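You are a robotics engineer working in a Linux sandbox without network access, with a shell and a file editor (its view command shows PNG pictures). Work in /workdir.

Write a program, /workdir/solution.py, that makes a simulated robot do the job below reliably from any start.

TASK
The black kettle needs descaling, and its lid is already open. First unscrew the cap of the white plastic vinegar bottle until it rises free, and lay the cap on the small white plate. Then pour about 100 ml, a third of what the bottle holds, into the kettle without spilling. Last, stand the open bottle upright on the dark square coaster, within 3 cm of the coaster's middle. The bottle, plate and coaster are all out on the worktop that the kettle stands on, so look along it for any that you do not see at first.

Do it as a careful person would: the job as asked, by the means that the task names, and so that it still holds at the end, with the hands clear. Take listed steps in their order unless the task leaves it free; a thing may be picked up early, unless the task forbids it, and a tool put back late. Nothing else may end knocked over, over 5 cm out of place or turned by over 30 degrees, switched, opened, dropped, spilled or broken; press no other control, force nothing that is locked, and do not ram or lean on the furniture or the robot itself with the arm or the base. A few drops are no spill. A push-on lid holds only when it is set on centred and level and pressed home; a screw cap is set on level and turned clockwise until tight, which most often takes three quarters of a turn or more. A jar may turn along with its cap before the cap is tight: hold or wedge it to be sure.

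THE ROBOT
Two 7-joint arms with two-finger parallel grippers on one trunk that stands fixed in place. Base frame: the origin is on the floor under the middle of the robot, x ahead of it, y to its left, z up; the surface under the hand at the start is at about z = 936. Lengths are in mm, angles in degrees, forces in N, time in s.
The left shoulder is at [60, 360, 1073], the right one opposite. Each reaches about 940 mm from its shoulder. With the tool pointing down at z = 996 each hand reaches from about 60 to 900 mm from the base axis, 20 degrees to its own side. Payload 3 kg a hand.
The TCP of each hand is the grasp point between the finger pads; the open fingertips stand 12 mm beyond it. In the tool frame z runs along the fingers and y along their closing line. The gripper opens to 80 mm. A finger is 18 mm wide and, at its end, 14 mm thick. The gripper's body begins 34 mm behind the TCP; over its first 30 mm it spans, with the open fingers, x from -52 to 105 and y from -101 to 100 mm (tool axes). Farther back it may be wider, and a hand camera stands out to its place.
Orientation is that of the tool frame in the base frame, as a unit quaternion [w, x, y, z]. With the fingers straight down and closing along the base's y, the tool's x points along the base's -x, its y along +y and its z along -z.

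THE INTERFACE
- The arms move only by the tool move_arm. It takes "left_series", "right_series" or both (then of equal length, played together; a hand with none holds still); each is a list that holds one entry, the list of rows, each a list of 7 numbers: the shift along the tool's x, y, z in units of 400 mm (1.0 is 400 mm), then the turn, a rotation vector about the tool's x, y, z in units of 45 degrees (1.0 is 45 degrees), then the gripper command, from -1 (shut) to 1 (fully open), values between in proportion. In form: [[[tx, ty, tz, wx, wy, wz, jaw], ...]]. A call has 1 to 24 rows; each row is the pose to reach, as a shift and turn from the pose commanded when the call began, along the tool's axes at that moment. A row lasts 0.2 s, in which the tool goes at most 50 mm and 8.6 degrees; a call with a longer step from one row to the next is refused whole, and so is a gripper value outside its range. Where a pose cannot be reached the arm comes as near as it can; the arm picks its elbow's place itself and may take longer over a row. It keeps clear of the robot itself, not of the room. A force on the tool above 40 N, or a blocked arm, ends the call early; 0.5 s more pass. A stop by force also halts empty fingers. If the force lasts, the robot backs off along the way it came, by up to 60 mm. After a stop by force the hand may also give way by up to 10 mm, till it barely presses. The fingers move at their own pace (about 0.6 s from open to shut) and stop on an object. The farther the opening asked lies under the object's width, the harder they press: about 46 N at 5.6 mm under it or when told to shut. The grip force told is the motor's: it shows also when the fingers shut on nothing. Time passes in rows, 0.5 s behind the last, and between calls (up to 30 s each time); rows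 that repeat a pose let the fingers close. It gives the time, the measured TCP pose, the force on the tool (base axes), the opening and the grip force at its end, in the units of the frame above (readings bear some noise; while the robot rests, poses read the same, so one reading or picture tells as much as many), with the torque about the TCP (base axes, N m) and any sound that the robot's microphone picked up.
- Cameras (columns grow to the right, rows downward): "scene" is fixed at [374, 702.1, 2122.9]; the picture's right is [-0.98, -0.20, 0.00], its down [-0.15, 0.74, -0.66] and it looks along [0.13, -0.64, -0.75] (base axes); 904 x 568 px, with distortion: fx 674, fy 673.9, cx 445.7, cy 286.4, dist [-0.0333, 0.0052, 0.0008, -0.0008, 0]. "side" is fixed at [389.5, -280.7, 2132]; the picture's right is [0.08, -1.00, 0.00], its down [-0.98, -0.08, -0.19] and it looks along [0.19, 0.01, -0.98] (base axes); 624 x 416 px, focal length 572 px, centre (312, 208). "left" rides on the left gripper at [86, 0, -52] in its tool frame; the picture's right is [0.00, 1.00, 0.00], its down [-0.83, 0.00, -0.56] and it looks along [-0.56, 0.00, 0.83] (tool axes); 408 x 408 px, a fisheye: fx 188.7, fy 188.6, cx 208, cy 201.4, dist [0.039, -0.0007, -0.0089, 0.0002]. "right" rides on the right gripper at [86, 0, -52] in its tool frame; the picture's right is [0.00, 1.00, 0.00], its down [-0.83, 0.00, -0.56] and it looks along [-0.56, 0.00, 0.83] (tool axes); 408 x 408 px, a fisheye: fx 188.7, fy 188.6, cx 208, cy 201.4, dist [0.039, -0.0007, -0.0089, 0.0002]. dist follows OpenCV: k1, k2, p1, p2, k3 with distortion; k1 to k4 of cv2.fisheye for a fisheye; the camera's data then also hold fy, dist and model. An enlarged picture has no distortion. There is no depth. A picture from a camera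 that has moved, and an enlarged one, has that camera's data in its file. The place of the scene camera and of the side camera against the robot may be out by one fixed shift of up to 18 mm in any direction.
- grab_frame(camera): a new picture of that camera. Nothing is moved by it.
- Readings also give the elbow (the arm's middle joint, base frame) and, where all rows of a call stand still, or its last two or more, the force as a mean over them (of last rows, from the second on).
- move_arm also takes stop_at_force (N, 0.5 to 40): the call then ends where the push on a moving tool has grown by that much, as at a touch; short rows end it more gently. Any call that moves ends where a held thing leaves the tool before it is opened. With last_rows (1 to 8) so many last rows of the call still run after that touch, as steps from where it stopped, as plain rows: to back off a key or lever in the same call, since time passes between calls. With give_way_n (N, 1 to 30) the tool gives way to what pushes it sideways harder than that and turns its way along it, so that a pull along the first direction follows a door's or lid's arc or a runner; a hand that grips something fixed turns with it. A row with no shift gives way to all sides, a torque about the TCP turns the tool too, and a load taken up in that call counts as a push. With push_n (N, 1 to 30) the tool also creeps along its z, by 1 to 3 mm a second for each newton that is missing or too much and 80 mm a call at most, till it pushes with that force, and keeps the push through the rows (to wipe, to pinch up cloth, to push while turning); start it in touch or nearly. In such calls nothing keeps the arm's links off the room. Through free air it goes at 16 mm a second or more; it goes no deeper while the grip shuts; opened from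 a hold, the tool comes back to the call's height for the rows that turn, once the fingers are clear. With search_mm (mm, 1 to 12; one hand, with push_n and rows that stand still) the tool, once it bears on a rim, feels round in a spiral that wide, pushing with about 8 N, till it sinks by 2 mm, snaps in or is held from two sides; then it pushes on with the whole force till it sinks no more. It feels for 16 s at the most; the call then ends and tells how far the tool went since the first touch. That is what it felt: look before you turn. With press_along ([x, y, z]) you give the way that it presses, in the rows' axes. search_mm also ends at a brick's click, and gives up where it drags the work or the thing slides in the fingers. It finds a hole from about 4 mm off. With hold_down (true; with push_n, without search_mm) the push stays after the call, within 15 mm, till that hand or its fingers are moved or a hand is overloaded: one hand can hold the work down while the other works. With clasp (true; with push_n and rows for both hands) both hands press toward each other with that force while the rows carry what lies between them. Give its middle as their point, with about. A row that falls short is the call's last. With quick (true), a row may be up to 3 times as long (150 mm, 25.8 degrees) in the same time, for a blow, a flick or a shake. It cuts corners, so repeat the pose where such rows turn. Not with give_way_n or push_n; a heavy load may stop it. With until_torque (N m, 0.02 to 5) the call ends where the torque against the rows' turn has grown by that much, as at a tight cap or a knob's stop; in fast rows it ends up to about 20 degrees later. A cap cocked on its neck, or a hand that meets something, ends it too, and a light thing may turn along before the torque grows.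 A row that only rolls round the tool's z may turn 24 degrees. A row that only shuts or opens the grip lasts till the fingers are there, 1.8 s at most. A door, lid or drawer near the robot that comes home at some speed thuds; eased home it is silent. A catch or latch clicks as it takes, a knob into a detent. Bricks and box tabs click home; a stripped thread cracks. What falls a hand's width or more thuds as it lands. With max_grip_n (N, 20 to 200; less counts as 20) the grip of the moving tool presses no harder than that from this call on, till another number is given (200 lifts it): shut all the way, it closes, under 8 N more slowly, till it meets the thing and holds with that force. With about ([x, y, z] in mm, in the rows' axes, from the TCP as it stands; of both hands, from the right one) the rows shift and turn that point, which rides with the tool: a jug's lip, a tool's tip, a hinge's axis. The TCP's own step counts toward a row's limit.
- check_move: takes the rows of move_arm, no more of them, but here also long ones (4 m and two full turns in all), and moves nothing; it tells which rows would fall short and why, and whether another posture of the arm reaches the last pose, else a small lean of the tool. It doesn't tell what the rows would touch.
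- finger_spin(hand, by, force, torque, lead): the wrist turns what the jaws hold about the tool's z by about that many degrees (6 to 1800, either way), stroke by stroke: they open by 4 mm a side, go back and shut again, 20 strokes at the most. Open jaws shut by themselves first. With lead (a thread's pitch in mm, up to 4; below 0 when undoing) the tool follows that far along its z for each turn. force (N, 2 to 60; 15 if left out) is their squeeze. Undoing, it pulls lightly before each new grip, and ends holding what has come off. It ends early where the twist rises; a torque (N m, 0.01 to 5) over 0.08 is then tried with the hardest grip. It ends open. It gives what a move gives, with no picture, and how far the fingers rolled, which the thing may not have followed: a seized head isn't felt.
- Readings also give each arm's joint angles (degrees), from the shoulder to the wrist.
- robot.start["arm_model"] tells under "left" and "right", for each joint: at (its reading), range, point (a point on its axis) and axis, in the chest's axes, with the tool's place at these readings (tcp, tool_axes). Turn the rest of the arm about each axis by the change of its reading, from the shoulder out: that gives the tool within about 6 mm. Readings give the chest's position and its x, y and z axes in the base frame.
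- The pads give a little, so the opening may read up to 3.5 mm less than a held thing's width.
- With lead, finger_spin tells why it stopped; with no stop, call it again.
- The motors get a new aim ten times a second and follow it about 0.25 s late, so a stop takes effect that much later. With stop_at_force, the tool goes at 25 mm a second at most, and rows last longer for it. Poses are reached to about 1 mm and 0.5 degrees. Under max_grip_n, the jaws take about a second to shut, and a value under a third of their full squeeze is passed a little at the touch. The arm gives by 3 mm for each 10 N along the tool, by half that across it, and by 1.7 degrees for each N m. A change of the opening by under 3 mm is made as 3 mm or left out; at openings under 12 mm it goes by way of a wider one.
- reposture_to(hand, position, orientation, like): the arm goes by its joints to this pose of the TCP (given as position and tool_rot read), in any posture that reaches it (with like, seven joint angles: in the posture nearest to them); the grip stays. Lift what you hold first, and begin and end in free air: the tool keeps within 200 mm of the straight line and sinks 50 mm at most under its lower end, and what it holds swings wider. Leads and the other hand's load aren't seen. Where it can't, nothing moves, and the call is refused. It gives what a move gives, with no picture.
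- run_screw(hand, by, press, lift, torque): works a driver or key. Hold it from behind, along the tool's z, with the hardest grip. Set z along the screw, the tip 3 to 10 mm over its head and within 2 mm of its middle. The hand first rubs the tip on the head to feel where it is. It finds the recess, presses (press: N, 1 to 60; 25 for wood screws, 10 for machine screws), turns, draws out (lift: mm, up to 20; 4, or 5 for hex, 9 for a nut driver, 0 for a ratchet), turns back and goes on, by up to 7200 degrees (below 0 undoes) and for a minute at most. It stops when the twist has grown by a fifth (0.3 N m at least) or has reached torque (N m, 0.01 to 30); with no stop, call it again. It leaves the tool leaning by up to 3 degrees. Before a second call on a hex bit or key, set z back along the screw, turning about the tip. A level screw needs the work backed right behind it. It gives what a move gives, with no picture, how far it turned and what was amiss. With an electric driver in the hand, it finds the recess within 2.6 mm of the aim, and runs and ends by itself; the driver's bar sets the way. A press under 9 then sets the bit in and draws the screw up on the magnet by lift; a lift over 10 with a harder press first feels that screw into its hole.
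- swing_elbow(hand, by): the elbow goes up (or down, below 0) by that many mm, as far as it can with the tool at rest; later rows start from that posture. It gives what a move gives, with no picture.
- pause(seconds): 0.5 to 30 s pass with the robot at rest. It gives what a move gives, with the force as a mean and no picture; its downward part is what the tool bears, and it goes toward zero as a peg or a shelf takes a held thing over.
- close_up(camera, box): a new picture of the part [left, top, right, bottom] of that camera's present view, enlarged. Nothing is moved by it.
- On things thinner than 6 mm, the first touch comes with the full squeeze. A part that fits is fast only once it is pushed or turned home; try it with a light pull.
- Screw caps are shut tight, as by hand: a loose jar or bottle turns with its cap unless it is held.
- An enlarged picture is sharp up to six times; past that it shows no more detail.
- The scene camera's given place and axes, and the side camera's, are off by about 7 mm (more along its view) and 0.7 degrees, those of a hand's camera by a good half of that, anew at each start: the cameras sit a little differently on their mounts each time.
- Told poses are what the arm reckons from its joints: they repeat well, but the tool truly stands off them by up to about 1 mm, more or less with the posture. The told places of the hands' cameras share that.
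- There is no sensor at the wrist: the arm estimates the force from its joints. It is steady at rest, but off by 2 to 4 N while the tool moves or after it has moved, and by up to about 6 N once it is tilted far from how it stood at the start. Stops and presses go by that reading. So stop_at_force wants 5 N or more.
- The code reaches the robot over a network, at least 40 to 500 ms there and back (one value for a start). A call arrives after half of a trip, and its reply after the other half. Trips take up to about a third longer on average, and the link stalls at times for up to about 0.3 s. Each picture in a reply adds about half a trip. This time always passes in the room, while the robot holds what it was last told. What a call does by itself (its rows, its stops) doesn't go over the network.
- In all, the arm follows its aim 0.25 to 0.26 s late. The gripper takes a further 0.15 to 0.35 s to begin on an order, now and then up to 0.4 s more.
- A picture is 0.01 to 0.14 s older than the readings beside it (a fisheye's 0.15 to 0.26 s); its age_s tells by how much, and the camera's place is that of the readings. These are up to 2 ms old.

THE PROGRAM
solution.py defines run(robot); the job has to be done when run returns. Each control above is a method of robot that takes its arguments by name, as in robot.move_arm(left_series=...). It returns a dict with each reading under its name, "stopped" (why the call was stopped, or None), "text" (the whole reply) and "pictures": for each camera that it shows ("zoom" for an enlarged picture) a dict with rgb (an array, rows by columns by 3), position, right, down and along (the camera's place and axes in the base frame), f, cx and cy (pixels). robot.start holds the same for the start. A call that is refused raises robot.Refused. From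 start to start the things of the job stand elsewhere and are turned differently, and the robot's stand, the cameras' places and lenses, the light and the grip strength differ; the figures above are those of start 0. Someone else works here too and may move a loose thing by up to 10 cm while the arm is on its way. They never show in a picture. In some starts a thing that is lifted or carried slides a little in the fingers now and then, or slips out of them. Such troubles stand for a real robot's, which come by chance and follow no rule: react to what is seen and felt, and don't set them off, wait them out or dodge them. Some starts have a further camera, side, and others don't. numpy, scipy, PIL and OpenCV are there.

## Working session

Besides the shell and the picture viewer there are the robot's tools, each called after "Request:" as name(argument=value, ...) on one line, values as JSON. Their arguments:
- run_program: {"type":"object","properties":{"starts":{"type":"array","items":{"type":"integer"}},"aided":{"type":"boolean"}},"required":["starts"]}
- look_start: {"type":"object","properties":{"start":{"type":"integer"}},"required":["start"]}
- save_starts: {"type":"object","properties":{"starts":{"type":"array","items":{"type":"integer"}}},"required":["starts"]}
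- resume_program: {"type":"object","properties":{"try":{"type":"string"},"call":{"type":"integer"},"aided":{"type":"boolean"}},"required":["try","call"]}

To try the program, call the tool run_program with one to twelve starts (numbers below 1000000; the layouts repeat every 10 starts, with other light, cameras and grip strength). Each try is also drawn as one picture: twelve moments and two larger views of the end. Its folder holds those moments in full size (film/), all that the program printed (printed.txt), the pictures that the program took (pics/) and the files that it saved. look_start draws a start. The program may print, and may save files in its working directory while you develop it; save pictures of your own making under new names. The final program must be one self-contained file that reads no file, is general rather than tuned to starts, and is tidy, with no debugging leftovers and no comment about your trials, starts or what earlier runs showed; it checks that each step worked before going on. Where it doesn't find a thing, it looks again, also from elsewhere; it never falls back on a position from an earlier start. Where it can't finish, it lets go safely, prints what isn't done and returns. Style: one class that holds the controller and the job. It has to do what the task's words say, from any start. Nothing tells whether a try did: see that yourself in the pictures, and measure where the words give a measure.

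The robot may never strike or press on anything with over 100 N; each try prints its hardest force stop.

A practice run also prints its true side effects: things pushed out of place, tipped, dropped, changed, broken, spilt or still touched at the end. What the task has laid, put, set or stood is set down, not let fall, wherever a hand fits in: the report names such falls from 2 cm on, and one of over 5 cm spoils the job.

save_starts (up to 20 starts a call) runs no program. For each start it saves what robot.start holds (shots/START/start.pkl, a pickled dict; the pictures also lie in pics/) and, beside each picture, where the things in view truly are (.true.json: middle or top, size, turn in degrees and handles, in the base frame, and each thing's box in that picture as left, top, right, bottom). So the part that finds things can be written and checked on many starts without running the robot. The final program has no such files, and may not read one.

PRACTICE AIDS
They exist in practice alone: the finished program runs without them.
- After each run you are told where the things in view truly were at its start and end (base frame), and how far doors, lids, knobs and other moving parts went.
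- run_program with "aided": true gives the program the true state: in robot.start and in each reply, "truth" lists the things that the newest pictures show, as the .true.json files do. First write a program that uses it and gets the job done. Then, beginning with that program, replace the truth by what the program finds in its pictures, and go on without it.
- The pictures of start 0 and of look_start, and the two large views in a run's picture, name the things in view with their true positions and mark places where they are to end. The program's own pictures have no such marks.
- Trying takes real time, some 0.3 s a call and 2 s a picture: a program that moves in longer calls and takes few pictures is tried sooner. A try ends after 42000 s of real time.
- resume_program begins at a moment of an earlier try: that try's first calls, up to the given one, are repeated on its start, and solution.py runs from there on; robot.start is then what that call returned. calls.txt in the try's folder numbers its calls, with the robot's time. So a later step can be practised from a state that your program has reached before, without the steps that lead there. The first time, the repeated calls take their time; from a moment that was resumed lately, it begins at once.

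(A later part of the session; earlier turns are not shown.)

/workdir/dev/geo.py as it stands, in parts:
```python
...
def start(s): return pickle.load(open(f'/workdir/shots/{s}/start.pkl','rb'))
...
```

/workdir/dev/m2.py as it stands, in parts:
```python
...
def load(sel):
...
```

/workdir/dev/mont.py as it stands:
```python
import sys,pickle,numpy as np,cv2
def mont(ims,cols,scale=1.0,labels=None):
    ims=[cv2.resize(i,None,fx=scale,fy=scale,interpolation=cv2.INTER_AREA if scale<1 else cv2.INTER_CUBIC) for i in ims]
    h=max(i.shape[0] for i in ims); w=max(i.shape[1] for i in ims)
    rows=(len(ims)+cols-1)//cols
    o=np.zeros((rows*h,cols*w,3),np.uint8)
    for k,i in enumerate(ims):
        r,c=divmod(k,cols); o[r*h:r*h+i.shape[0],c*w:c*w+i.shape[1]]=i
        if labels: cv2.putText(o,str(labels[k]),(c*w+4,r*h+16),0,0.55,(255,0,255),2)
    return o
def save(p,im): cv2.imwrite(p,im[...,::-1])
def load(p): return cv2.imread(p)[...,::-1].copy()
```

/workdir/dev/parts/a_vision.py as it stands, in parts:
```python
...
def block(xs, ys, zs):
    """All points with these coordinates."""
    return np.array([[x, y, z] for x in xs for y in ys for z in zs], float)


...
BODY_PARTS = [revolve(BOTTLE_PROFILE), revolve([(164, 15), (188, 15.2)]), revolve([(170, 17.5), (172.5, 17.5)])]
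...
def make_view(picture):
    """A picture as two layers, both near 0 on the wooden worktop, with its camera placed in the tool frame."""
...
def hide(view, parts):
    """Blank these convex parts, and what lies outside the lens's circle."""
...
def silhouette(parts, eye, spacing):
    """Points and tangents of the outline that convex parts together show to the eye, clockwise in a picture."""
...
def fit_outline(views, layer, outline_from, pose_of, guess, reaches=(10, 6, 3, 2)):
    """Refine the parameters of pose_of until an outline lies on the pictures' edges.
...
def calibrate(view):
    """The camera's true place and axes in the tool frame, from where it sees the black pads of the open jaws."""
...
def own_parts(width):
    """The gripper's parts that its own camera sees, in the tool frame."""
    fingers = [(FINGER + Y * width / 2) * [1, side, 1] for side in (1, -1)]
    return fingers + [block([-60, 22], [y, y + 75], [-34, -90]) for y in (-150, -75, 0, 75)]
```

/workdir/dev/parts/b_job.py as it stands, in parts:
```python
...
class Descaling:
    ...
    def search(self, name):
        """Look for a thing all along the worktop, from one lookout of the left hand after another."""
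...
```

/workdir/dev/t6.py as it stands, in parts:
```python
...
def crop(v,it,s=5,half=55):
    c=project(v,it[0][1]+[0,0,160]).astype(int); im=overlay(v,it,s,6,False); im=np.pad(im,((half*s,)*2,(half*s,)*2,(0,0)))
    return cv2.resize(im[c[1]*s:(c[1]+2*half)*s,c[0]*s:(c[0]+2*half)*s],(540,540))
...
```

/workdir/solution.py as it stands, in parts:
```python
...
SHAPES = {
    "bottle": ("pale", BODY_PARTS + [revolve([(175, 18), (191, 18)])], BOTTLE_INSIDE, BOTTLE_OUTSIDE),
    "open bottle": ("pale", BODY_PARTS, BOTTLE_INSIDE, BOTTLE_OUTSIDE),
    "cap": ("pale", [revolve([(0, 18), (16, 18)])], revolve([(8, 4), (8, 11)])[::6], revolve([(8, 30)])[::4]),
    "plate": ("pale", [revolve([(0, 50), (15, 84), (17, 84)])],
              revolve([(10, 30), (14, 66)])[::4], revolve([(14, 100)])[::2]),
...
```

Request:
run_program(starts=[70,71,72,73,74,75,76,77,78,79,80,81])

```text
start 70: the program ran to its end; ended at 145 s after 82 calls; force stops 0; side effects: none; picture: runs/018_start70/film.png
truly, at the start (base frame, mm): white vinegar bottle middle [597.0, -189.0, 1030.0], turned -43.0 degrees; used plate middle [537.0, 141.0, 944.0], turned -120.0 degrees; electric kettle middle [837.0, -520.0, 1050.0], turned -105.0 degrees; slate coaster middle [656.0, -63.0, 939.0], turned -77.0 degrees; lid middle [597.0, -189.0, 1119.0], turned -43.0 degrees
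truly, at the end (base frame, mm): white vinegar bottle middle [667.0, -65.0, 1036.0], turned -30.0 degrees; used plate middle [537.0, 141.0, 944.0], turned -120.0 degrees; electric kettle middle [837.0, -520.0, 1050.0], turned -105.0 degrees; slate coaster middle [656.0, -63.0, 939.0], turned -77.0 degrees; lid middle [538.0, 152.0, 952.0], turned -153.0 degrees; kettle switch middle [737.0, -519.0, 974.0], turned to 0.0 degrees (shut 0.0, open 14.0); kettle lid middle [832.0, -542.0, 1208.0], turned to 81.9 degrees (shut 0.0, open 82.0)
truly, parts that move: tumble dryer programme dial turns from 0 (shut) to 300 (open) degrees: -0 at the start, -0 to -0 on the way, -0 at the end; washing machine start button slides from 0 (shut) to 2 (open) mm: -0 at the start, -0 to -0 on the way, -0 at the end; washing machine power button slides from 0 (shut) to 2 (open) mm: -0 at the start, -0 to -0 on the way, -0 at the end; kettle switch turns from 0 (shut) to 14 (open) degrees: 0 at the start, 0 to 0 on the way, 0 at the end; washing machine programme dial turns from 0 (shut) to 315 (open) degrees: -0 at the start, -0 to -0 on the way, -0 at the end; washing machine soap drawer slides from 0 (shut) to 190 (open) mm: 0 at the start, 0 to 0 on the way, 0 at the end; kettle lid turns from 0 (shut) to 82 (open) degrees: 82 at the start, 81.9 to 82 on the way, 81.9 at the end
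Poured about 100 ml, 53 ml of it weighed at rest.
Done.

start 71: the program ran to its end; ended at 159 s after 82 calls; force stops 0; side effects: none; picture: runs/018_start71/film.png
truly, at the start (base frame, mm): white vinegar bottle middle [804.0, -113.0, 1030.0], turned -36.0 degrees; used plate middle [586.0, 207.0, 944.0], turned -180.0 degrees; electric kettle middle [887.0, -470.0, 1050.0], turned -105.0 degrees; slate coaster middle [711.0, 32.0, 939.0], turned -127.0 degrees
truly, at the end (base frame, mm): white vinegar bottle middle [721.0, 28.0, 1036.0], turned -29.0 degrees; used plate middle [586.0, 207.0, 944.0], turned 180.0 degrees; electric kettle middle [887.0, -470.0, 1050.0], turned -105.0 degrees; slate coaster middle [711.0, 32.0, 939.0], turned -127.0 degrees; lid middle [587.0, 207.0, 952.0], turned -154.0 degrees
truly, parts that move: kettle switch turns from 0 (shut) to 14 (open) degrees: 0 at the start, 0 to 0 on the way, 0 at the end; tumble dryer programme dial turns from 0 (shut) to 300 (open) degrees: -0 at the start, -0 to -0 on the way, -0 at the end; kettle lid turns from 0 (shut) to 82 (open) degrees: 82 at the start, 81.9 to 82 on the way, 81.9 at the end; washing machine start button slides from 0 (shut) to 2 (open) mm: -0 at the start, -0 to -0 on the way, -0 at the end; washing machine power button slides from 0 (shut) to 2 (open) mm: -0 at the start, -0 to -0 on the way, -0 at the end; washing machine programme dial turns from 0 (shut) to 315 (open) degrees: -0 at the start, -0 to -0 on the way, -0 at the end
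Poured about 100 ml, 37 ml of it weighed at rest.
Done.

start 72: the program ran to its end; ended at 144 s after 78 calls; force stops 0; side effects: none; picture: runs/018_start72/film.png
truly, at the start (base frame, mm): white vinegar bottle middle [468.0, -205.0, 1030.0], turned -3.0 degrees; used plate middle [432.0, 157.0, 944.0], turned -180.0 degrees; electric kettle middle [837.0, -520.0, 1050.0], turned -105.0 degrees; slate coaster middle [523.0, -11.0, 939.0], turned -138.0 degrees; lid middle [468.0, -205.0, 1119.0], turned -3.0 degrees
truly, at the end (base frame, mm): white vinegar bottle middle [528.0, -15.0, 1036.0], turned 28.0 degrees; used plate middle [432.0, 157.0, 944.0], turned 180.0 degrees; electric kettle middle [837.0, -520.0, 1050.0], turned -105.0 degrees; slate coaster middle [523.0, -11.0, 939.0], turned -138.0 degrees; lid middle [434.0, 157.0, 952.0], turned -107.0 degrees; dryer water tank middle [504.0, -88.0, 774.0], turned -90.0 degrees
truly, parts that move: tumble dryer programme dial turns from 0 (shut) to 300 (open) degrees: -0 at the start, -0 to -0 on the way, -0 at the end; kettle switch turns from 0 (shut) to 14 (open) degrees: 0 at the start, 0 to 0 on the way, 0 at the end; washing machine programme dial turns from 0 (shut) to 315 (open) degrees: -0 at the start, -0 to -0 on the way, -0 at the end; washing machine soap drawer slides from 0 (shut) to 190 (open) mm: 0 at the start, 0 to 0 on the way, 0 at the end; kettle lid turns from 0 (shut) to 82 (open) degrees: 82 at the start, 81.9 to 82 on the way, 81.9 at the end
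Poured about 100 ml, 45 ml of it weighed at rest.
Done.

start 73: the program ran to its end; ended at 147 s after 82 calls; force stops 0; side effects: none; picture: runs/018_start73/film.png
truly, at the start (base frame, mm): white vinegar bottle middle [479.0, -286.0, 1030.0], turned 24.0 degrees; used plate middle [422.0, 109.0, 944.0], turned -72.0 degrees; electric kettle middle [787.0, -571.0, 1050.0], turned -105.0 degrees; slate coaster middle [520.0, -119.0, 939.0], turned 45.0 degrees; lid middle [479.0, -286.0, 1119.0], turned 24.0 degrees
truly, at the end (base frame, mm): white vinegar bottle middle [521.0, -119.0, 1036.0], turned 48.0 degrees; used plate middle [422.0, 108.0, 944.0], turned -72.0 degrees; electric kettle middle [787.0, -571.0, 1050.0], turned -105.0 degrees; slate coaster middle [520.0, -119.0, 939.0], turned 45.0 degrees; lid middle [423.0, 109.0, 952.0], turned -67.0 degrees; dryer water tank middle [454.0, -138.0, 774.0], turned -90.0 degrees
truly, parts that move: tumble dryer programme dial turns from 0 (shut) to 300 (open) degrees: -0 at the start, -0 to -0 on the way, -0 at the end; kettle switch turns from 0 (shut) to 14 (open) degrees: 0 at the start, 0 to 0 on the way, 0 at the end; washing machine programme dial turns from 0 (shut) to 315 (open) degrees: -0 at the start, -0 to -0 on the way, -0 at the end; washing machine soap drawer slides from 0 (shut) to 190 (open) mm: 0 at the start, 0 to 0 on the way, 0 at the end; kettle lid turns from 0 (shut) to 82 (open) degrees: 82 at the start, 81.9 to 82 on the way, 81.9 at the end
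Poured about 100 ml, 50 ml of it weighed at rest.
Done.

start 74: the program ran to its end; ended at 136 s after 77 calls; force stops 0; side effects: none; picture: runs/018_start74/film.png
truly, at the start (base frame, mm): white vinegar bottle middle [598.0, -104.0, 1030.0], turned 147.0 degrees; used plate middle [522.0, 200.0, 944.0], turned -14.0 degrees; electric kettle middle [887.0, -470.0, 1050.0], turned -105.0 degrees; slate coaster middle [702.0, 19.0, 939.0], turned 14.0 degrees; lid middle [598.0, -104.0, 1119.0], turned 147.0 degrees
truly, at the end (base frame, mm): white vinegar bottle middle [715.0, 15.0, 1036.0], turned 165.0 degrees; used plate middle [522.0, 200.0, 944.0], turned -14.0 degrees; electric kettle middle [887.0, -470.0, 1050.0], turned -105.0 degrees; slate coaster middle [702.0, 19.0, 939.0], turned 14.0 degrees; lid middle [524.0, 200.0, 952.0], turned 26.0 degrees; kettle switch middle [787.0, -469.0, 974.0], turned to 0.0 degrees (shut 0.0, open 14.0)
truly, parts that move: tumble dryer programme dial turns from 0 (shut) to 300 (open) degrees: -0 at the start, -0 to -0 on the way, -0 at the end; kettle switch turns from 0 (shut) to 14 (open) degrees: 0 at the start, 0 to 0 on the way, 0 at the end; washing machine programme dial turns from 0 (shut) to 315 (open) degrees: -0 at the start, -0 to -0 on the way, -0 at the end; washing machine soap drawer slides from 0 (shut) to 190 (open) mm: 0 at the start, 0 to 0 on the way, 0 at the end; kettle lid turns from 0 (shut) to 82 (open) degrees: 82 at the start, 81.9 to 82 on the way, 81.9 at the end
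Poured about 100 ml, 45 ml of it weighed at rest.
Done.

start 75: the program ran to its end; ended at 212 s after 97 calls; force stops 0; side effects: none; picture: runs/018_start75/film.png
truly, at the start (base frame, mm): white vinegar bottle middle [807.0, -103.0, 1030.0], turned 166.0 degrees; used plate middle [613.0, 160.0, 944.0], turned 11.0 degrees; electric kettle middle [887.0, -470.0, 1050.0], turned -105.0 degrees; slate coaster middle [826.0, 100.0, 939.0], turned -39.0 degrees
truly, at the end (base frame, mm): white vinegar bottle middle [835.0, 101.0, 1036.0], turned -150.0 degrees; used plate middle [613.0, 160.0, 944.0], turned 10.0 degrees; electric kettle middle [887.0, -470.0, 1050.0], turned -105.0 degrees; slate coaster middle [826.0, 100.0, 939.0], turned -39.0 degrees; lid middle [614.0, 159.0, 952.0], turned 48.0 degrees; kettle lid middle [882.0, -492.0, 1208.0], turned to 81.9 degrees (shut 0.0, open 82.0); kettle switch middle [787.0, -469.0, 974.0], turned to 0.0 degrees (shut 0.0, open 14.0)
truly, parts that move: kettle switch turns from 0 (shut) to 14 (open) degrees: 0 at the start, 0 to 0 on the way, 0 at the end; tumble dryer programme dial turns from 0 (shut) to 300 (open) degrees: -0 at the start, -0 to -0 on the way, -0 at the end; kettle lid turns from 0 (shut) to 82 (open) degrees: 82 at the start, 81.9 to 82 on the way, 81.9 at the end; washing machine start button slides from 0 (shut) to 2 (open) mm: -0 at the start, -0 to -0 on the way, -0 at the end; washing machine programme dial turns from 0 (shut) to 315 (open) degrees: -0 at the start, -0 to -0 on the way, -0 at the end
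Poured about 100 ml, 42 ml of it weighed at rest.
Done.

start 76: the program ran to its end; ended at 186 s after 82 calls; force stops 0; side effects: none; picture: runs/018_start76/film.png
truly, at the start (base frame, mm): white vinegar bottle middle [591.0, -279.0, 1030.0], turned -79.0 degrees; used plate middle [489.0, 74.0, 944.0], turned 71.0 degrees; electric kettle middle [787.0, -571.0, 1050.0], turned -105.0 degrees; slate coaster middle [540.0, -130.0, 939.0], turned 83.0 degrees; lid middle [591.0, -279.0, 1119.0], turned -79.0 degrees
truly, at the end (base frame, mm): white vinegar bottle middle [542.0, -133.0, 1036.0], turned -59.0 degrees; used plate middle [489.0, 74.0, 944.0], turned 71.0 degrees; electric kettle middle [787.0, -571.0, 1050.0], turned -105.0 degrees; slate coaster middle [540.0, -130.0, 939.0], turned 83.0 degrees; lid middle [489.0, 74.0, 952.0], turned 1.0 degrees; dryer water tank middle [454.0, -138.0, 774.0], turned -90.0 degrees
truly, parts that move: kettle switch turns from 0 (shut) to 14 (open) degrees: 0 at the start, 0 to 0 on the way, 0 at the end; tumble dryer programme dial turns from 0 (shut) to 300 (open) degrees: -0 at the start, -0 to -0 on the way, -0 at the end; washing machine start button slides from 0 (shut) to 2 (open) mm: -0 at the start, -0 to -0 on the way, -0 at the end; kettle lid turns from 0 (shut) to 82 (open) degrees: 82 at the start, 81.9 to 82 on the way, 81.9 at the end; washing machine power button slides from 0 (shut) to 2 (open) mm: -0 at the start, -0 to -0 on the way, -0 at the end; washing machine programme dial turns from 0 (shut) to 315 (open) degrees: -0 at the start, -0 to -0 on the way, -0 at the end
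Poured about 106 ml, 51 ml of it weighed at rest.
Done.

start 77: the program ran to its end; ended at 161 s after 82 calls; force stops 0; side effects: none; picture: runs/018_start77/film.png
truly, at the start (base frame, mm): white vinegar bottle middle [666.0, -124.0, 1030.0], turned -60.0 degrees; used plate middle [426.0, 154.0, 944.0], turned -83.0 degrees; electric kettle middle [787.0, -470.0, 1050.0], turned -105.0 degrees; slate coaster middle [615.0, 31.0, 939.0], turned -100.0 degrees
truly, at the end (base frame, mm): white vinegar bottle middle [616.0, 29.0, 1036.0], turned -31.0 degrees; used plate middle [426.0, 151.0, 944.0], turned -83.0 degrees; electric kettle middle [787.0, -470.0, 1050.0], turned -105.0 degrees; slate coaster middle [615.0, 31.0, 939.0], turned -100.0 degrees; lid middle [425.0, 153.0, 952.0], turned 179.0 degrees; kettle switch middle [687.0, -469.0, 974.0], turned to 0.0 degrees (shut 0.0, open 14.0); kettle lid middle [782.0, -492.0, 1208.0], turned to 81.9 degrees (shut 0.0, open 82.0)
truly, parts that move: kettle lid turns from 0 (shut) to 82 (open) degrees: 82 at the start, 81.9 to 82 on the way, 81.9 at the end; kettle switch turns from 0 (shut) to 14 (open) degrees: 0 at the start, 0 to 0 on the way, 0 at the end; tumble dryer programme dial turns from 0 (shut) to 300 (open) degrees: -0 at the start, -0 to -0 on the way, -0 at the end; washing machine programme dial turns from 0 (shut) to 315 (open) degrees: -0 at the start, -0 to -0 on the way, -0 at the end
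Poured about 100 ml, 50 ml of it weighed at rest.
Done.

start 78: the program ran to its end; ended at 170 s after 82 calls; force stops 0; side effects: none; picture: runs/018_start78/film.png
truly, at the start (base frame, mm): white vinegar bottle middle [637.0, -186.0, 1030.0], turned -51.0 degrees; used plate middle [494.0, 188.0, 944.0], turned -64.0 degrees; electric kettle middle [887.0, -471.0, 1050.0], turned -105.0 degrees; slate coaster middle [648.0, -30.0, 939.0], turned 53.0 degrees; lid middle [637.0, -186.0, 1119.0], turned -51.0 degrees
truly, at the end (base frame, mm): white vinegar bottle middle [649.0, -40.0, 1036.0], turned -38.0 degrees; used plate middle [494.0, 188.0, 944.0], turned -64.0 degrees; electric kettle middle [887.0, -471.0, 1050.0], turned -105.0 degrees; slate coaster middle [648.0, -30.0, 939.0], turned 53.0 degrees; lid middle [494.0, 188.0, 952.0], turned -161.0 degrees; kettle switch middle [787.0, -469.0, 974.0], turned to 0.0 degrees (shut 0.0, open 14.0)
truly, parts that move: tumble dryer programme dial turns from 0 (shut) to 300 (open) degrees: -0 at the start, -0 to -0 on the way, -0 at the end; kettle switch turns from 0 (shut) to 14 (open) degrees: 0 at the start, 0 to 0 on the way, 0 at the end; washing machine start button slides from 0 (shut) to 2 (open) mm: -0 at the start, -0 to -0 on the way, -0 at the end; kettle lid turns from 0 (shut) to 82 (open) degrees: 82 at the start, 81.9 to 82 on the way, 81.9 at the end; washing machine power button slides from 0 (shut) to 2 (open) mm: -0 at the start, -0 to -0 on the way, -0 at the end; washing machine programme dial turns from 0 (shut) to 315 (open) degrees: -0 at the start, -0 to -0 on the way, -0 at the end; washing machine soap drawer slides from 0 (shut) to 190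 (open) mm: 0 at the start, 0 to 0 on the way, 0 at the end
Poured about 105 ml, 50 ml of it weighed at rest.
Done.

start 79: the program ran to its end; ended at 172 s after 98 calls; force stops 0; side effects: none; picture: runs/018_start79/film.png
truly, at the start (base frame, mm): white vinegar bottle middle [720.0, -210.0, 1030.0], turned -17.0 degrees; used plate middle [534.0, 85.0, 944.0], turned -66.0 degrees; electric kettle middle [837.0, -470.0, 1050.0], turned -105.0 degrees; slate coaster middle [735.0, 35.0, 939.0], turned -143.0 degrees; lid middle [720.0, -210.0, 1119.0], turned -17.0 degrees
truly, at the end (base frame, mm): white vinegar bottle middle [743.0, 36.0, 1036.0], turned 23.0 degrees; used plate middle [534.0, 85.0, 944.0], turned -66.0 degrees; electric kettle middle [837.0, -470.0, 1050.0], turned -105.0 degrees; slate coaster middle [735.0, 35.0, 939.0], turned -143.0 degrees; lid middle [534.0, 85.0, 952.0], turned -135.0 degrees; kettle lid middle [832.0, -492.0, 1208.0], turned to 81.9 degrees (shut 0.0, open 82.0); kettle switch middle [737.0, -469.0, 974.0], turned to 0.0 degrees (shut 0.0, open 14.0); kettle base middle [845.0, -440.0, 947.0], turned -105.0 degrees
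truly, parts that move: kettle lid turns from 0 (shut) to 82 (open) degrees: 82 at the start, 81.9 to 82 on the way, 81.9 at the end; kettle switch turns from 0 (shut) to 14 (open) degrees: 0 at the start, 0 to 0 on the way, 0 at the end; tumble dryer programme dial turns from 0 (shut) to 300 (open) degrees: -0 at the start, -0 to -0 on the way, -0 at the end
Poured about 98 ml, 32 ml of it weighed at rest.
Done.

start 80: the program ran to its end; ended at 159 s after 82 calls; force stops 0; side effects: none; picture: runs/018_start80/film.png
truly, at the start (base frame, mm): white vinegar bottle middle [597.0, -189.0, 1030.0], turned -43.0 degrees; used plate middle [537.0, 141.0, 944.0], turned -120.0 degrees; electric kettle middle [837.0, -520.0, 1050.0], turned -105.0 degrees; slate coaster middle [656.0, -63.0, 939.0], turned -77.0 degrees; lid middle [597.0, -189.0, 1119.0], turned -43.0 degrees
truly, at the end (base frame, mm): white vinegar bottle middle [655.0, -64.0, 1036.0], turned -31.0 degrees; used plate middle [537.0, 141.0, 944.0], turned -120.0 degrees; electric kettle middle [837.0, -520.0, 1050.0], turned -105.0 degrees; slate coaster middle [656.0, -63.0, 939.0], turned -77.0 degrees; lid middle [537.0, 143.0, 952.0], turned -152.0 degrees; kettle switch middle [737.0, -519.0, 974.0], turned to 0.0 degrees (shut 0.0, open 14.0); kettle lid middle [832.0, -542.0, 1208.0], turned to 81.9 degrees (shut 0.0, open 82.0)
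truly, parts that move: tumble dryer programme dial turns from 0 (shut) to 300 (open) degrees: -0 at the start, -0 to -0 on the way, -0 at the end; tumble dryer power button slides from 0 (shut) to 2 (open) mm: -0 at the start, -0 to -0 on the way, -0 at the end; kettle switch turns from 0 (shut) to 14 (open) degrees: 0 at the start, 0 to 0 on the way, 0 at the end; washing machine programme dial turns from 0 (shut) to 315 (open) degrees: -0 at the start, -0 to -0 on the way, -0 at the end; washing machine soap drawer slides from 0 (shut) to 190 (open) mm: 0 at the start, 0 to 0 on the way, 0 at the end; kettle lid turns from 0 (shut) to 82 (open) degrees: 82 at the start, 81.9 to 82 on the way, 81.9 at the end; tumble dryer start button slides from 0 (shut) to 2 (open) mm: -0 at the start, -0 to -0 on the way, -0 at the end
Poured about 100 ml, 39 ml of it weighed at rest.
Done.

start 81: the program ran to its end; ended at 181 s after 82 calls; force stops 0; side effects: none; picture: runs/018_start81/film.png
truly, at the start (base frame, mm): white vinegar bottle middle [804.0, -113.0, 1030.0], turned -36.0 degrees; used plate middle [586.0, 207.0, 944.0], turned 180.0 degrees; electric kettle middle [887.0, -471.0, 1050.0], turned -105.0 degrees; slate coaster middle [711.0, 32.0, 939.0], turned -127.0 degrees
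truly, at the end (base frame, mm): white vinegar bottle middle [721.0, 29.0, 1036.0], turned -27.0 degrees; used plate middle [586.0, 207.0, 944.0], turned -180.0 degrees; electric kettle middle [887.0, -471.0, 1050.0], turned -105.0 degrees; slate coaster middle [711.0, 32.0, 939.0], turned -127.0 degrees; lid middle [587.0, 207.0, 952.0], turned -159.0 degrees
truly, parts that move: kettle switch turns from 0 (shut) to 14 (open) degrees: 0 at the start, 0 to 0 on the way, 0 at the end; tumble dryer programme dial turns from 0 (shut) to 300 (open) degrees: -0 at the start, -0 to -0 on the way, -0 at the end; kettle lid turns from 0 (shut) to 82 (open) degrees: 82 at the start, 81.9 to 82 on the way, 81.9 at the end; washing machine start button slides from 0 (shut) to 2 (open) mm: -0 at the start, -0 to -0 on the way, -0 at the end; washing machine power button slides from 0 (shut) to 2 (open) mm: -0 at the start, -0 to -0 on the way, -0 at the end; washing machine programme dial turns from 0 (shut) to 315 (open) degrees: -0 at the start, -0 to -0 on the way, -0 at the end; washing machine soap drawer slides from 0 (shut) to 190 (open) mm: 0 at the start, 0 to 0 on the way, 0 at the end
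Poured about 103 ml, 42 ml of it weighed at rest.
Done.
```

```bash
cd /workdir; ls runs/018_start75 runs/018_start75/pics runs/018_start75/film | head -70 | tr '\n' ' '; echo; python3 - <<'EOF'
import glob,re,numpy as np
for d in sorted(glob.glob('/workdir/runs/018*')):
    C=[(float(m[1]),m[2]) for m in re.findall(r'(\d+) ([\d.]+) s (\w+)',open(d+'/calls.txt').read())]
    t=np.array([c[0] for c in C]); k=''.join({'move_arm':'m','grab_frame':'g','finger_spin':'S','reposture_to':'R'}.get(c[1],'?') for c in C)
    m=max(re.finditer('m+',k),key=lambda m:len(m[0]))
    print(d[-2:],k); print('    ',np.diff(t)[m.start()-1:m.end()-1].round(1).tolist())
EOF
```

```text
runs/018_start75: calls.txt film film.png pics printed.txt solution.py  runs/018_start75/film: 00_0s.png 01_13s.png 02_31s.png 03_43s.png 04_61s.png 05_73s.png 06_109s.png 07_123s.png 08_151s.png 09_168s.png 10_201s.png 11_212s.png  runs/018_start75/pics: 000_left.json 000_left.png 000_right.json 000_right.png 000_scene.json 000_scene.png 000_side.json 000_side.png 005_right.json 005_right.png 008_right.json 008_right.png 010_right.json 010_right.png 013_right.json 013_right.png 018_right.json 018_right.png 021_right.json 021_right.png 023_right.json 023_right.png 031_right.json 031_right.png 034_right.json 034_right.png 036_right.json 036_right.png 039_right.json 039_right.png 043_right.json 043_right.png 046_left.json 046_left.png 057_left.json 057_left.png 059_left.json 059_left.png 067_left.json 067_left.png 073_right.json 073_right.png 076_right.json 076_right.png 077_right.json 077_right.png 081_right.json 
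70 mRmgmgmgmgmmmgmgmgmgmmmSmmmgmgmmmmmgmmmmgmggmmggmmmmmmmmmmmmmmmmmmmmgmmggmgmmmmgmg
     [1.2, 2.1, 1.0, 1.0, 0.9, 1.0, 1.1, 1.0, 1.0, 1.0, 0.9, 1.2, 1.0, 0.9, 1.0, 1.1, 1.2, 0.9, 5.4, 2.7]
71 mRmgmgmgmgmmmgmgmgmgmmmSmmmgmgmmmmmgmmmmgmggmmggmmmmmmmmmmmmmmmmmmmmgmmggmgmmmmgmg
     [1.4, 2.3, 1.0, 1.1, 1.1, 1.0, 1.3, 1.0, 1.1, 1.1, 1.0, 1.3, 1.2, 1.0, 1.1, 1.0, 1.3, 1.1, 5.7, 3.4]
72 mRmgmgmgmgmmgmgmmmSmmmgmgmmmmmgmmmmgmggmmggmmmmmmmmmmmmmmmmmmmmmgmmggmgmmmmgmg
     [1.3, 2.3, 1.0, 1.1, 1.0, 1.1, 1.2, 1.1, 1.1, 1.0, 1.1, 1.3, 1.0, 1.1, 1.1, 1.0, 1.3, 1.0, 1.1, 5.5, 2.8]
73 mRmgmgmgmgmmmgmgmgmgmmmSmmmgmgmmmmmgmmmmgmggmmggmmmmmmmmmmmmmmmmmmmmgmmggmgmmmmgmg
     [1.2, 2.2, 1.1, 0.9, 1.0, 1.1, 1.2, 0.9, 1.0, 1.0, 1.1, 1.2, 1.1, 1.0, 1.0, 1.2, 1.2, 1.0, 5.4, 3.4]
74 mRmgmgmgmgmmgmgmmmSmmmgmgmmmmmgmmmmgmggmmggmmmmmmmmmmmmmmmmmmmmgmmggmgmmmmgmg
     [1.2, 2.1, 1.0, 1.0, 1.0, 0.9, 1.2, 1.0, 0.9, 1.0, 1.0, 1.2, 0.9, 1.0, 1.0, 1.0, 1.2, 0.9, 5.4, 3.2]
75 mRmgmgmgmgmmmgmgmgmmmmmgmgmgmgmmgmgmmmSmmmgmgmmmmmgmmmmgmggmmggmmmmmmmmmmmmmmmmmmmmgmmggmgmmmmgmg
     [1.8, 2.6, 1.3, 1.3, 1.5, 1.3, 1.7, 1.3, 1.4, 1.4, 1.4, 1.6, 1.4, 1.4, 1.4, 1.4, 1.6, 1.3, 5.8, 3.1]
76 mRmgmgmgmgmmmgmgmgmgmmmSmmmgmgmmmmmgmmmmgmggmmggmmmmmmmmmmmmmmmmmmmmgmmggmgmmmmgmg
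     [1.7, 2.5, 1.3, 1.3, 1.3, 1.3, 1.5, 1.3, 1.2, 1.3, 1.3, 1.5, 1.3, 1.2, 1.3, 1.4, 1.5, 1.2, 5.7, 2.5]
77 mRmgmgmgmgmmmgmgmgmgmmmSmmmgmgmmmmmgmmmmgmggmmggmmmmmmmmmmmmmmmmmmmmgmmggmgmmmmgmg
     [1.5, 2.3, 1.1, 1.1, 1.1, 1.1, 1.3, 1.1, 1.1, 1.1, 1.1, 1.3, 1.1, 1.1, 1.1, 1.2, 1.3, 1.1, 5.5, 3.3]
78 mRmgmgmgmgmmmgmgmgmgmmmSmmmgmgmmmmmgmmmmgmggmmggmmmmmmmmmmmmmmmmmmmmgmmggmgmmmmgmg
     [1.6, 2.5, 1.2, 1.2, 1.2, 1.3, 1.4, 1.2, 1.2, 1.3, 1.2, 1.4, 1.3, 1.2, 1.2, 1.3, 1.4, 1.3, 5.6, 2.4]
79 mRmgmgmgmgmmmgmmmmmgmgmgmgmmmgmgmgmgmmmSmmmgmgmmmmmgmmmmgmggmmggmmmmmmmmmmmmmmmmmmmmgmmggmgmmmmgmg
     [1.3, 2.3, 1.0, 1.0, 1.0, 1.0, 1.2, 1.0, 1.0, 1.0, 1.1, 1.2, 1.0, 1.0, 1.0, 1.0, 1.2, 1.0, 5.4, 3.4]
80 mRmgmgmgmgmmmgmgmgmgmmmSmmmgmgmmmmmgmmmmgmggmmggmmmmmmmmmmmmmmmmmmmmgmmggmgmmmmgmg
     [1.4, 2.3, 1.1, 1.1, 1.1, 1.1, 1.4, 1.1, 1.1, 1.2, 1.1, 1.4, 1.1, 1.1, 1.2, 1.1, 1.3, 1.1, 5.6, 3.1]
81 mRmgmgmgmgmmmgmgmgmgmmmSmmmgmgmmmmmgmmmmgmggmmggmmmmmmmmmmmmmmmmmmmmgmmggmgmmmmgmg
     [1.7, 2.5, 1.3, 1.3, 1.3, 1.3, 1.5, 1.3, 1.4, 1.3, 1.3, 1.5, 1.3, 1.3, 1.4, 1.4, 1.7, 1.4, 5.8, 2.5]
```

View /workdir/runs/018_start79/film.png

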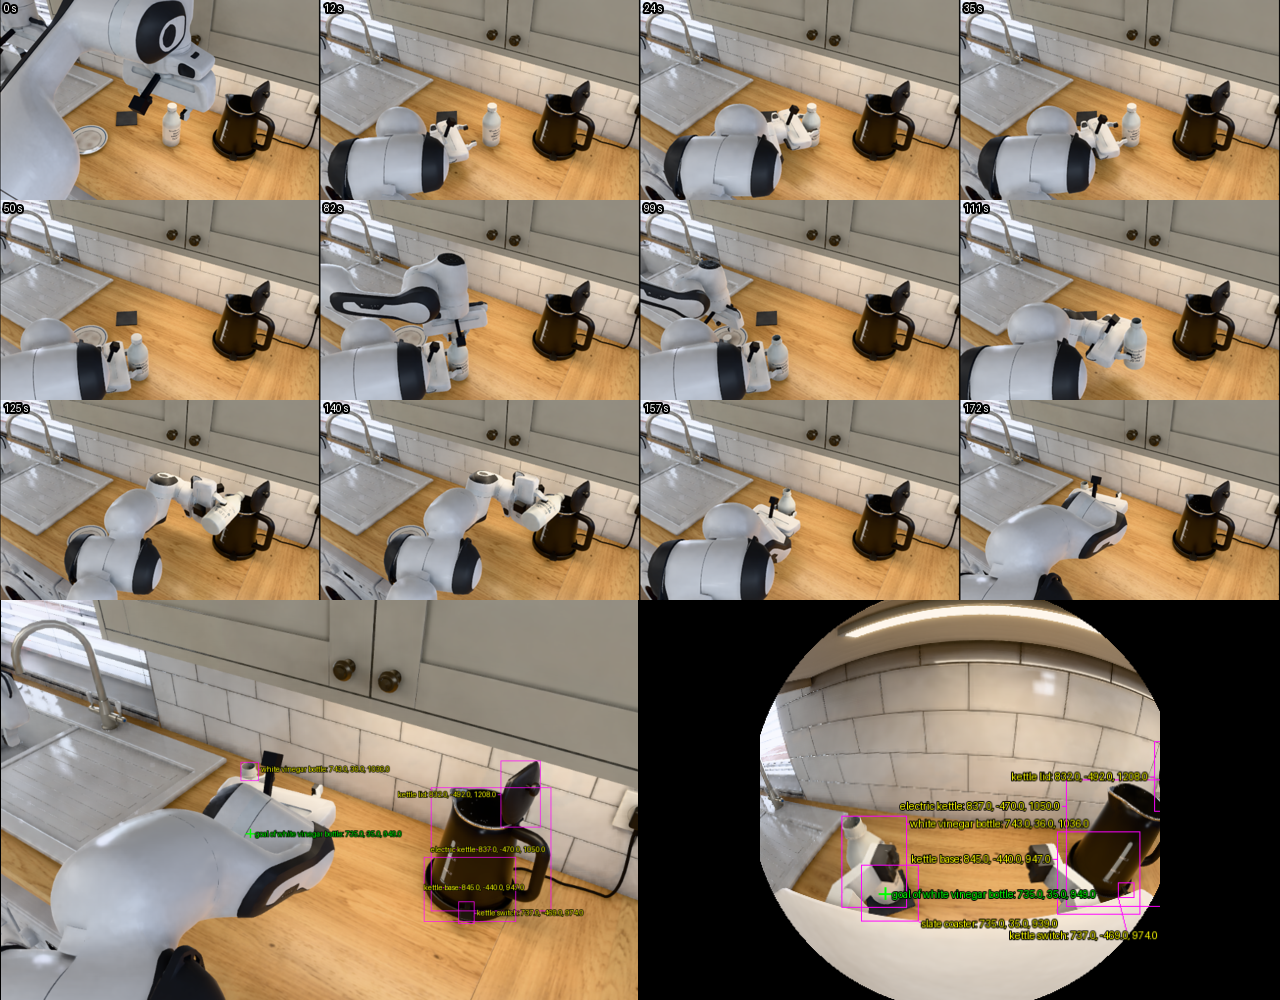

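```bash
cd /workdir/dev; cat > v1.py <<'EOF'
from rp import *
import re,json,os
from PIL import Image,ImageDraw
ends=[];pours=[]
for d in sorted(glob.glob('/workdir/runs/018*')):
    f=sorted(glob.glob(d+'/pics/*_left.png'))[-1]
    im=Image.open(f).convert('RGB').crop((110,20,400,260)).resize((420,348),Image.LANCZOS); ImageDraw.Draw(im).text((4,4),d[-2:],fill=(255,0,0)); ends.append(im)
    C=[(float(m[1]),m[2]) for m in re.findall(r'(\d+) ([\d.]+) s (\w+)',open(d+'/calls.txt').read())]
    k=''.join('m' if c[1]=='move_arm' else 'x' for c in C); m=max(re.finditer('m+',k),key=lambda m:len(m[0])); tend=C[m.end()-3][0]
    F=sorted(glob.glob(d+'/film/*.png')); T=np.array([float(re.search(r'_(\d+)s',os.path.basename(f))[1]) for f in F])
    i=np.argmin(abs(T-(tend-5))); im=Image.open(F[i]).convert('RGB'); w,h=im.size
    im=im.crop((int(w*.45),int(h*.2),int(w*.98),int(h*.95))).resize((420,372),Image.LANCZOS); ImageDraw.Draw(im).text((4,4),f"{d[-2:]} {T[i]-tend:+.0f}s",fill=(255,0,0)); pours.append(im)
    # how the bottle sat in the fingers, from the saved pictures
    out=[]; cam=None
    for p in sorted(glob.glob(d+'/pics/*_right.png')):
        j=json.load(open(p[:-4]+'.json')); pic=dict(j,rgb=np.array(Image.open(p).convert('RGB')))
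        if cam is None: cam=calibrate(make_view(pic)); continue
        v=make_view(pic); v.eye,v.axes,_=cam; hide(v,own_parts(68))
        def up(eye):
            P,t=silhouette(BODY_PARTS,eye,1.5); return P[P[:,2]>100],t[P[:,2]>100]
        n=int(os.path.basename(p)[:3])
        hold,s=max((fit_outline([v],None,up,seat,g) for g in block(range(0,49,12),[0],[0])),key=lambda f:f[1])
        if s>0.6: out.append(round(hold[0]))
    print(d[-2:],out,flush=True)
for name,L in(('ends',ends),('pours',pours)):
    w,h=L[0].size; M=Image.new('RGB',(4*w,3*h))
    for i,im in enumerate(L): M.paste(im,(i%4*w,i//4*h))
    M.save(f'/workdir/view/{name}.png')
EOF
time python3 v1.py
```

```text
70 [0, 0, 1, 1, 1, 1, 1, 1, 1, 2, 2]
71 [1, 0, 0, 1, 1, 1, 1, 1, 1, 1, 1]
72 [1, 6, 4, 5, 9, 8, 9, 9, 9]
73 [5, 6, 4, 1, 2, 2, 2, 1, 1, 2, 1]
74 [0, 0, 0, 0, 1, 0, -1]
75 [1, 4, 0, 0, 0, 0, 0, 0, 10, 10]
76 [0, 1, 1, 2, 1, 1, 2, 1, 2, 1, 1]
77 [-1, 6, 0, 0, 0, 0, 0, 0, 0, 0, 0]
78 [-1, -1, -1, 0, 0, 0, 0, 0, -1, -1, -1]
79 [-1, -1, -1, 0, 0, 0, 12, 12, 11, 24, 24]
80 [-1, 0, 0, -1, 0, 0, 0, -1, 0, 0]
81 [-1, -1, -1, 0, 0, 0, 0, 0, 0, -1, 0]
real	0m42.702s
user	0m38.383s
sys	0m0.676s
```

View /workdir/view/ends.png

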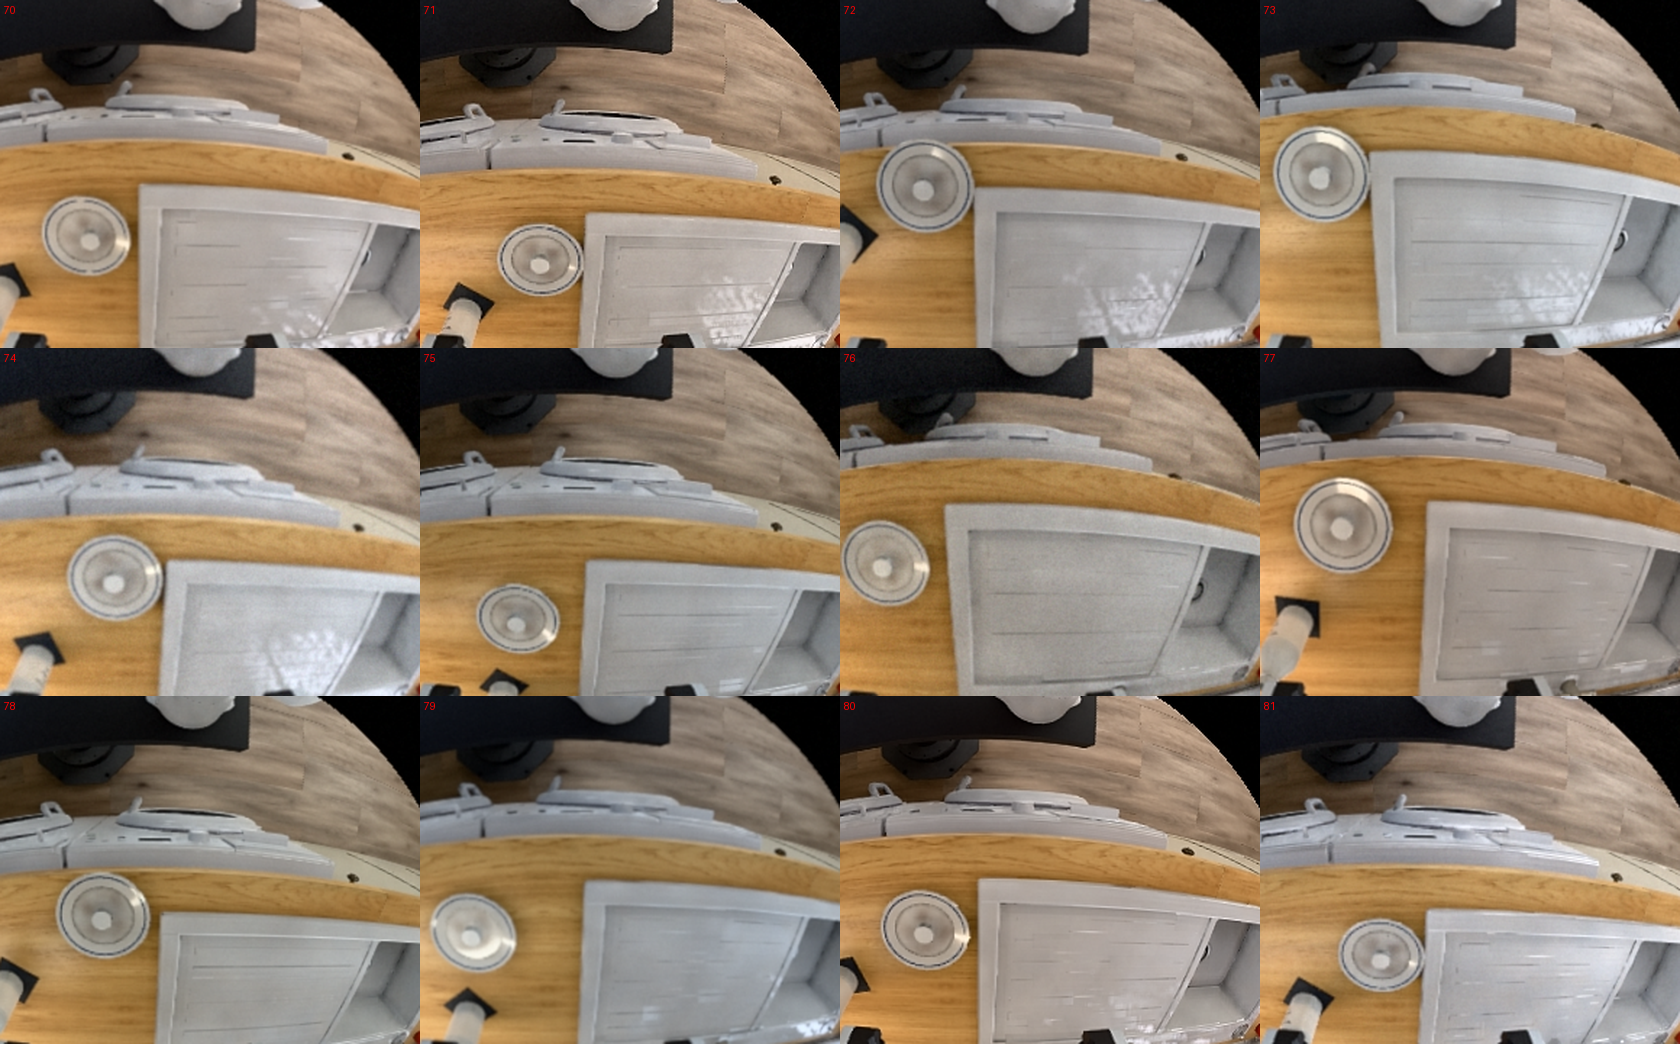

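View /workdir/view/pours.png

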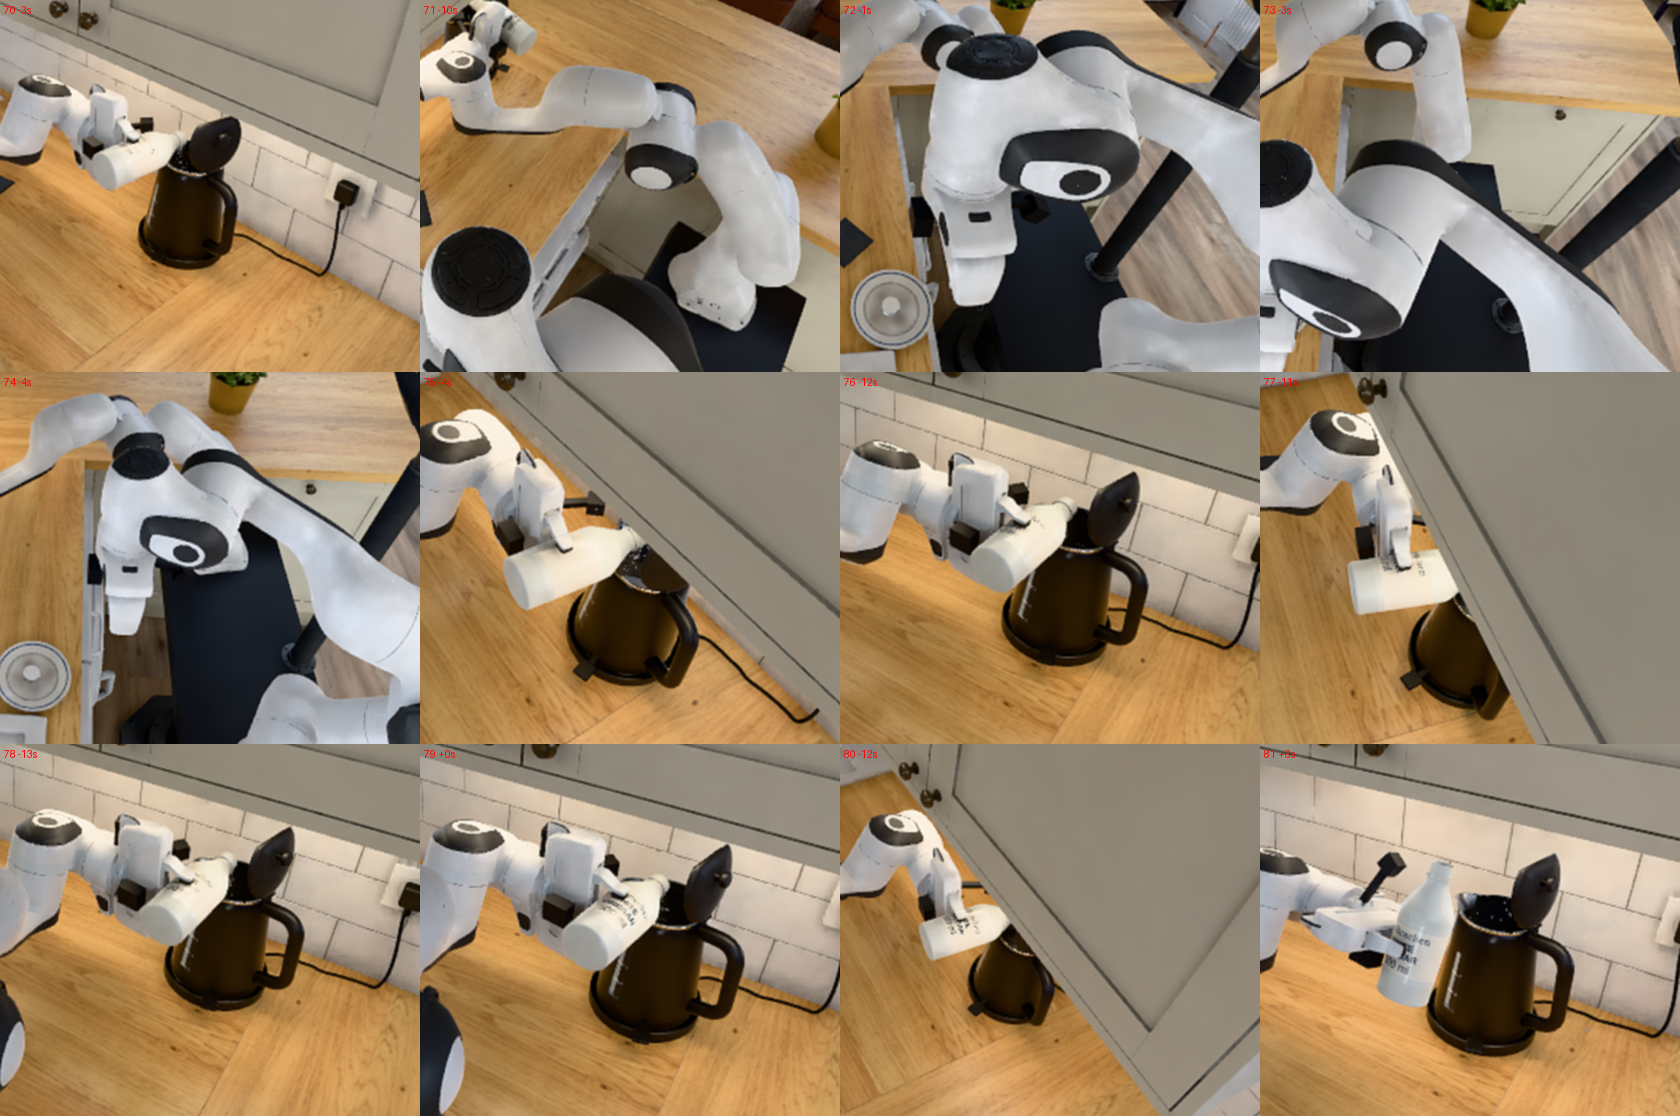

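```bash
cd /workdir/dev; cat > v2.py <<'EOF'
from rp import *
import json,os
from PIL import Image
rows=[]
for s in ('75','79'):
    d=f'/workdir/runs/018_start{s}'; P=sorted(glob.glob(d+'/pics/*_right.png')); ims=[]
    for i,p in enumerate(P[:9]):
        j=json.load(open(p[:-4]+'.json')); pic=dict(j,rgb=np.array(Image.open(p).convert('RGB')))
        if i==0: cam=calibrate(make_view(pic)); continue
        if i not in(5,6,7): continue
        v=make_view(pic); v.eye,v.axes,_=cam; hide(v,own_parts(68))
        def up(eye):
            Q,t=silhouette(SHAPES['bottle'][1],eye,1.5); return Q[Q[:,2]>100],t[Q[:,2]>100]
        hold,sup=max((fit_outline([v],None,up,seat,g) for g in block(range(0,49,8),[-4,0,4],[0])),key=lambda f:f[1])
        print(s,os.path.basename(p),hold,round(sup,2),'camera z',round(j['position'][2])); ims.append(pic['rgb'])
    rows.append(np.hstack(ims))
Image.fromarray(np.vstack(rows)).save('/workdir/view/a.png')
EOF
python3 v2.py; cd ..; cmp solution.py runs/018_start70/solution.py && echo same
```

```text
75 018_right.png [ 0.3  0.  -2.6] 0.8 camera z 1129
75 021_right.png [13.5  0.1 -4. ] 0.82 camera z 1130
75 023_right.png [13.5  0.1 -4.1] 0.88 camera z 1109
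79 017_right.png [29.1  0.2 -0.5] 0.9 camera z 1129
79 025_right.png [26.   5.1  8. ] 0.46 camera z 1286
79 027_right.png [40.2  4.3  0.6] 0.44 camera z 1184
same
```

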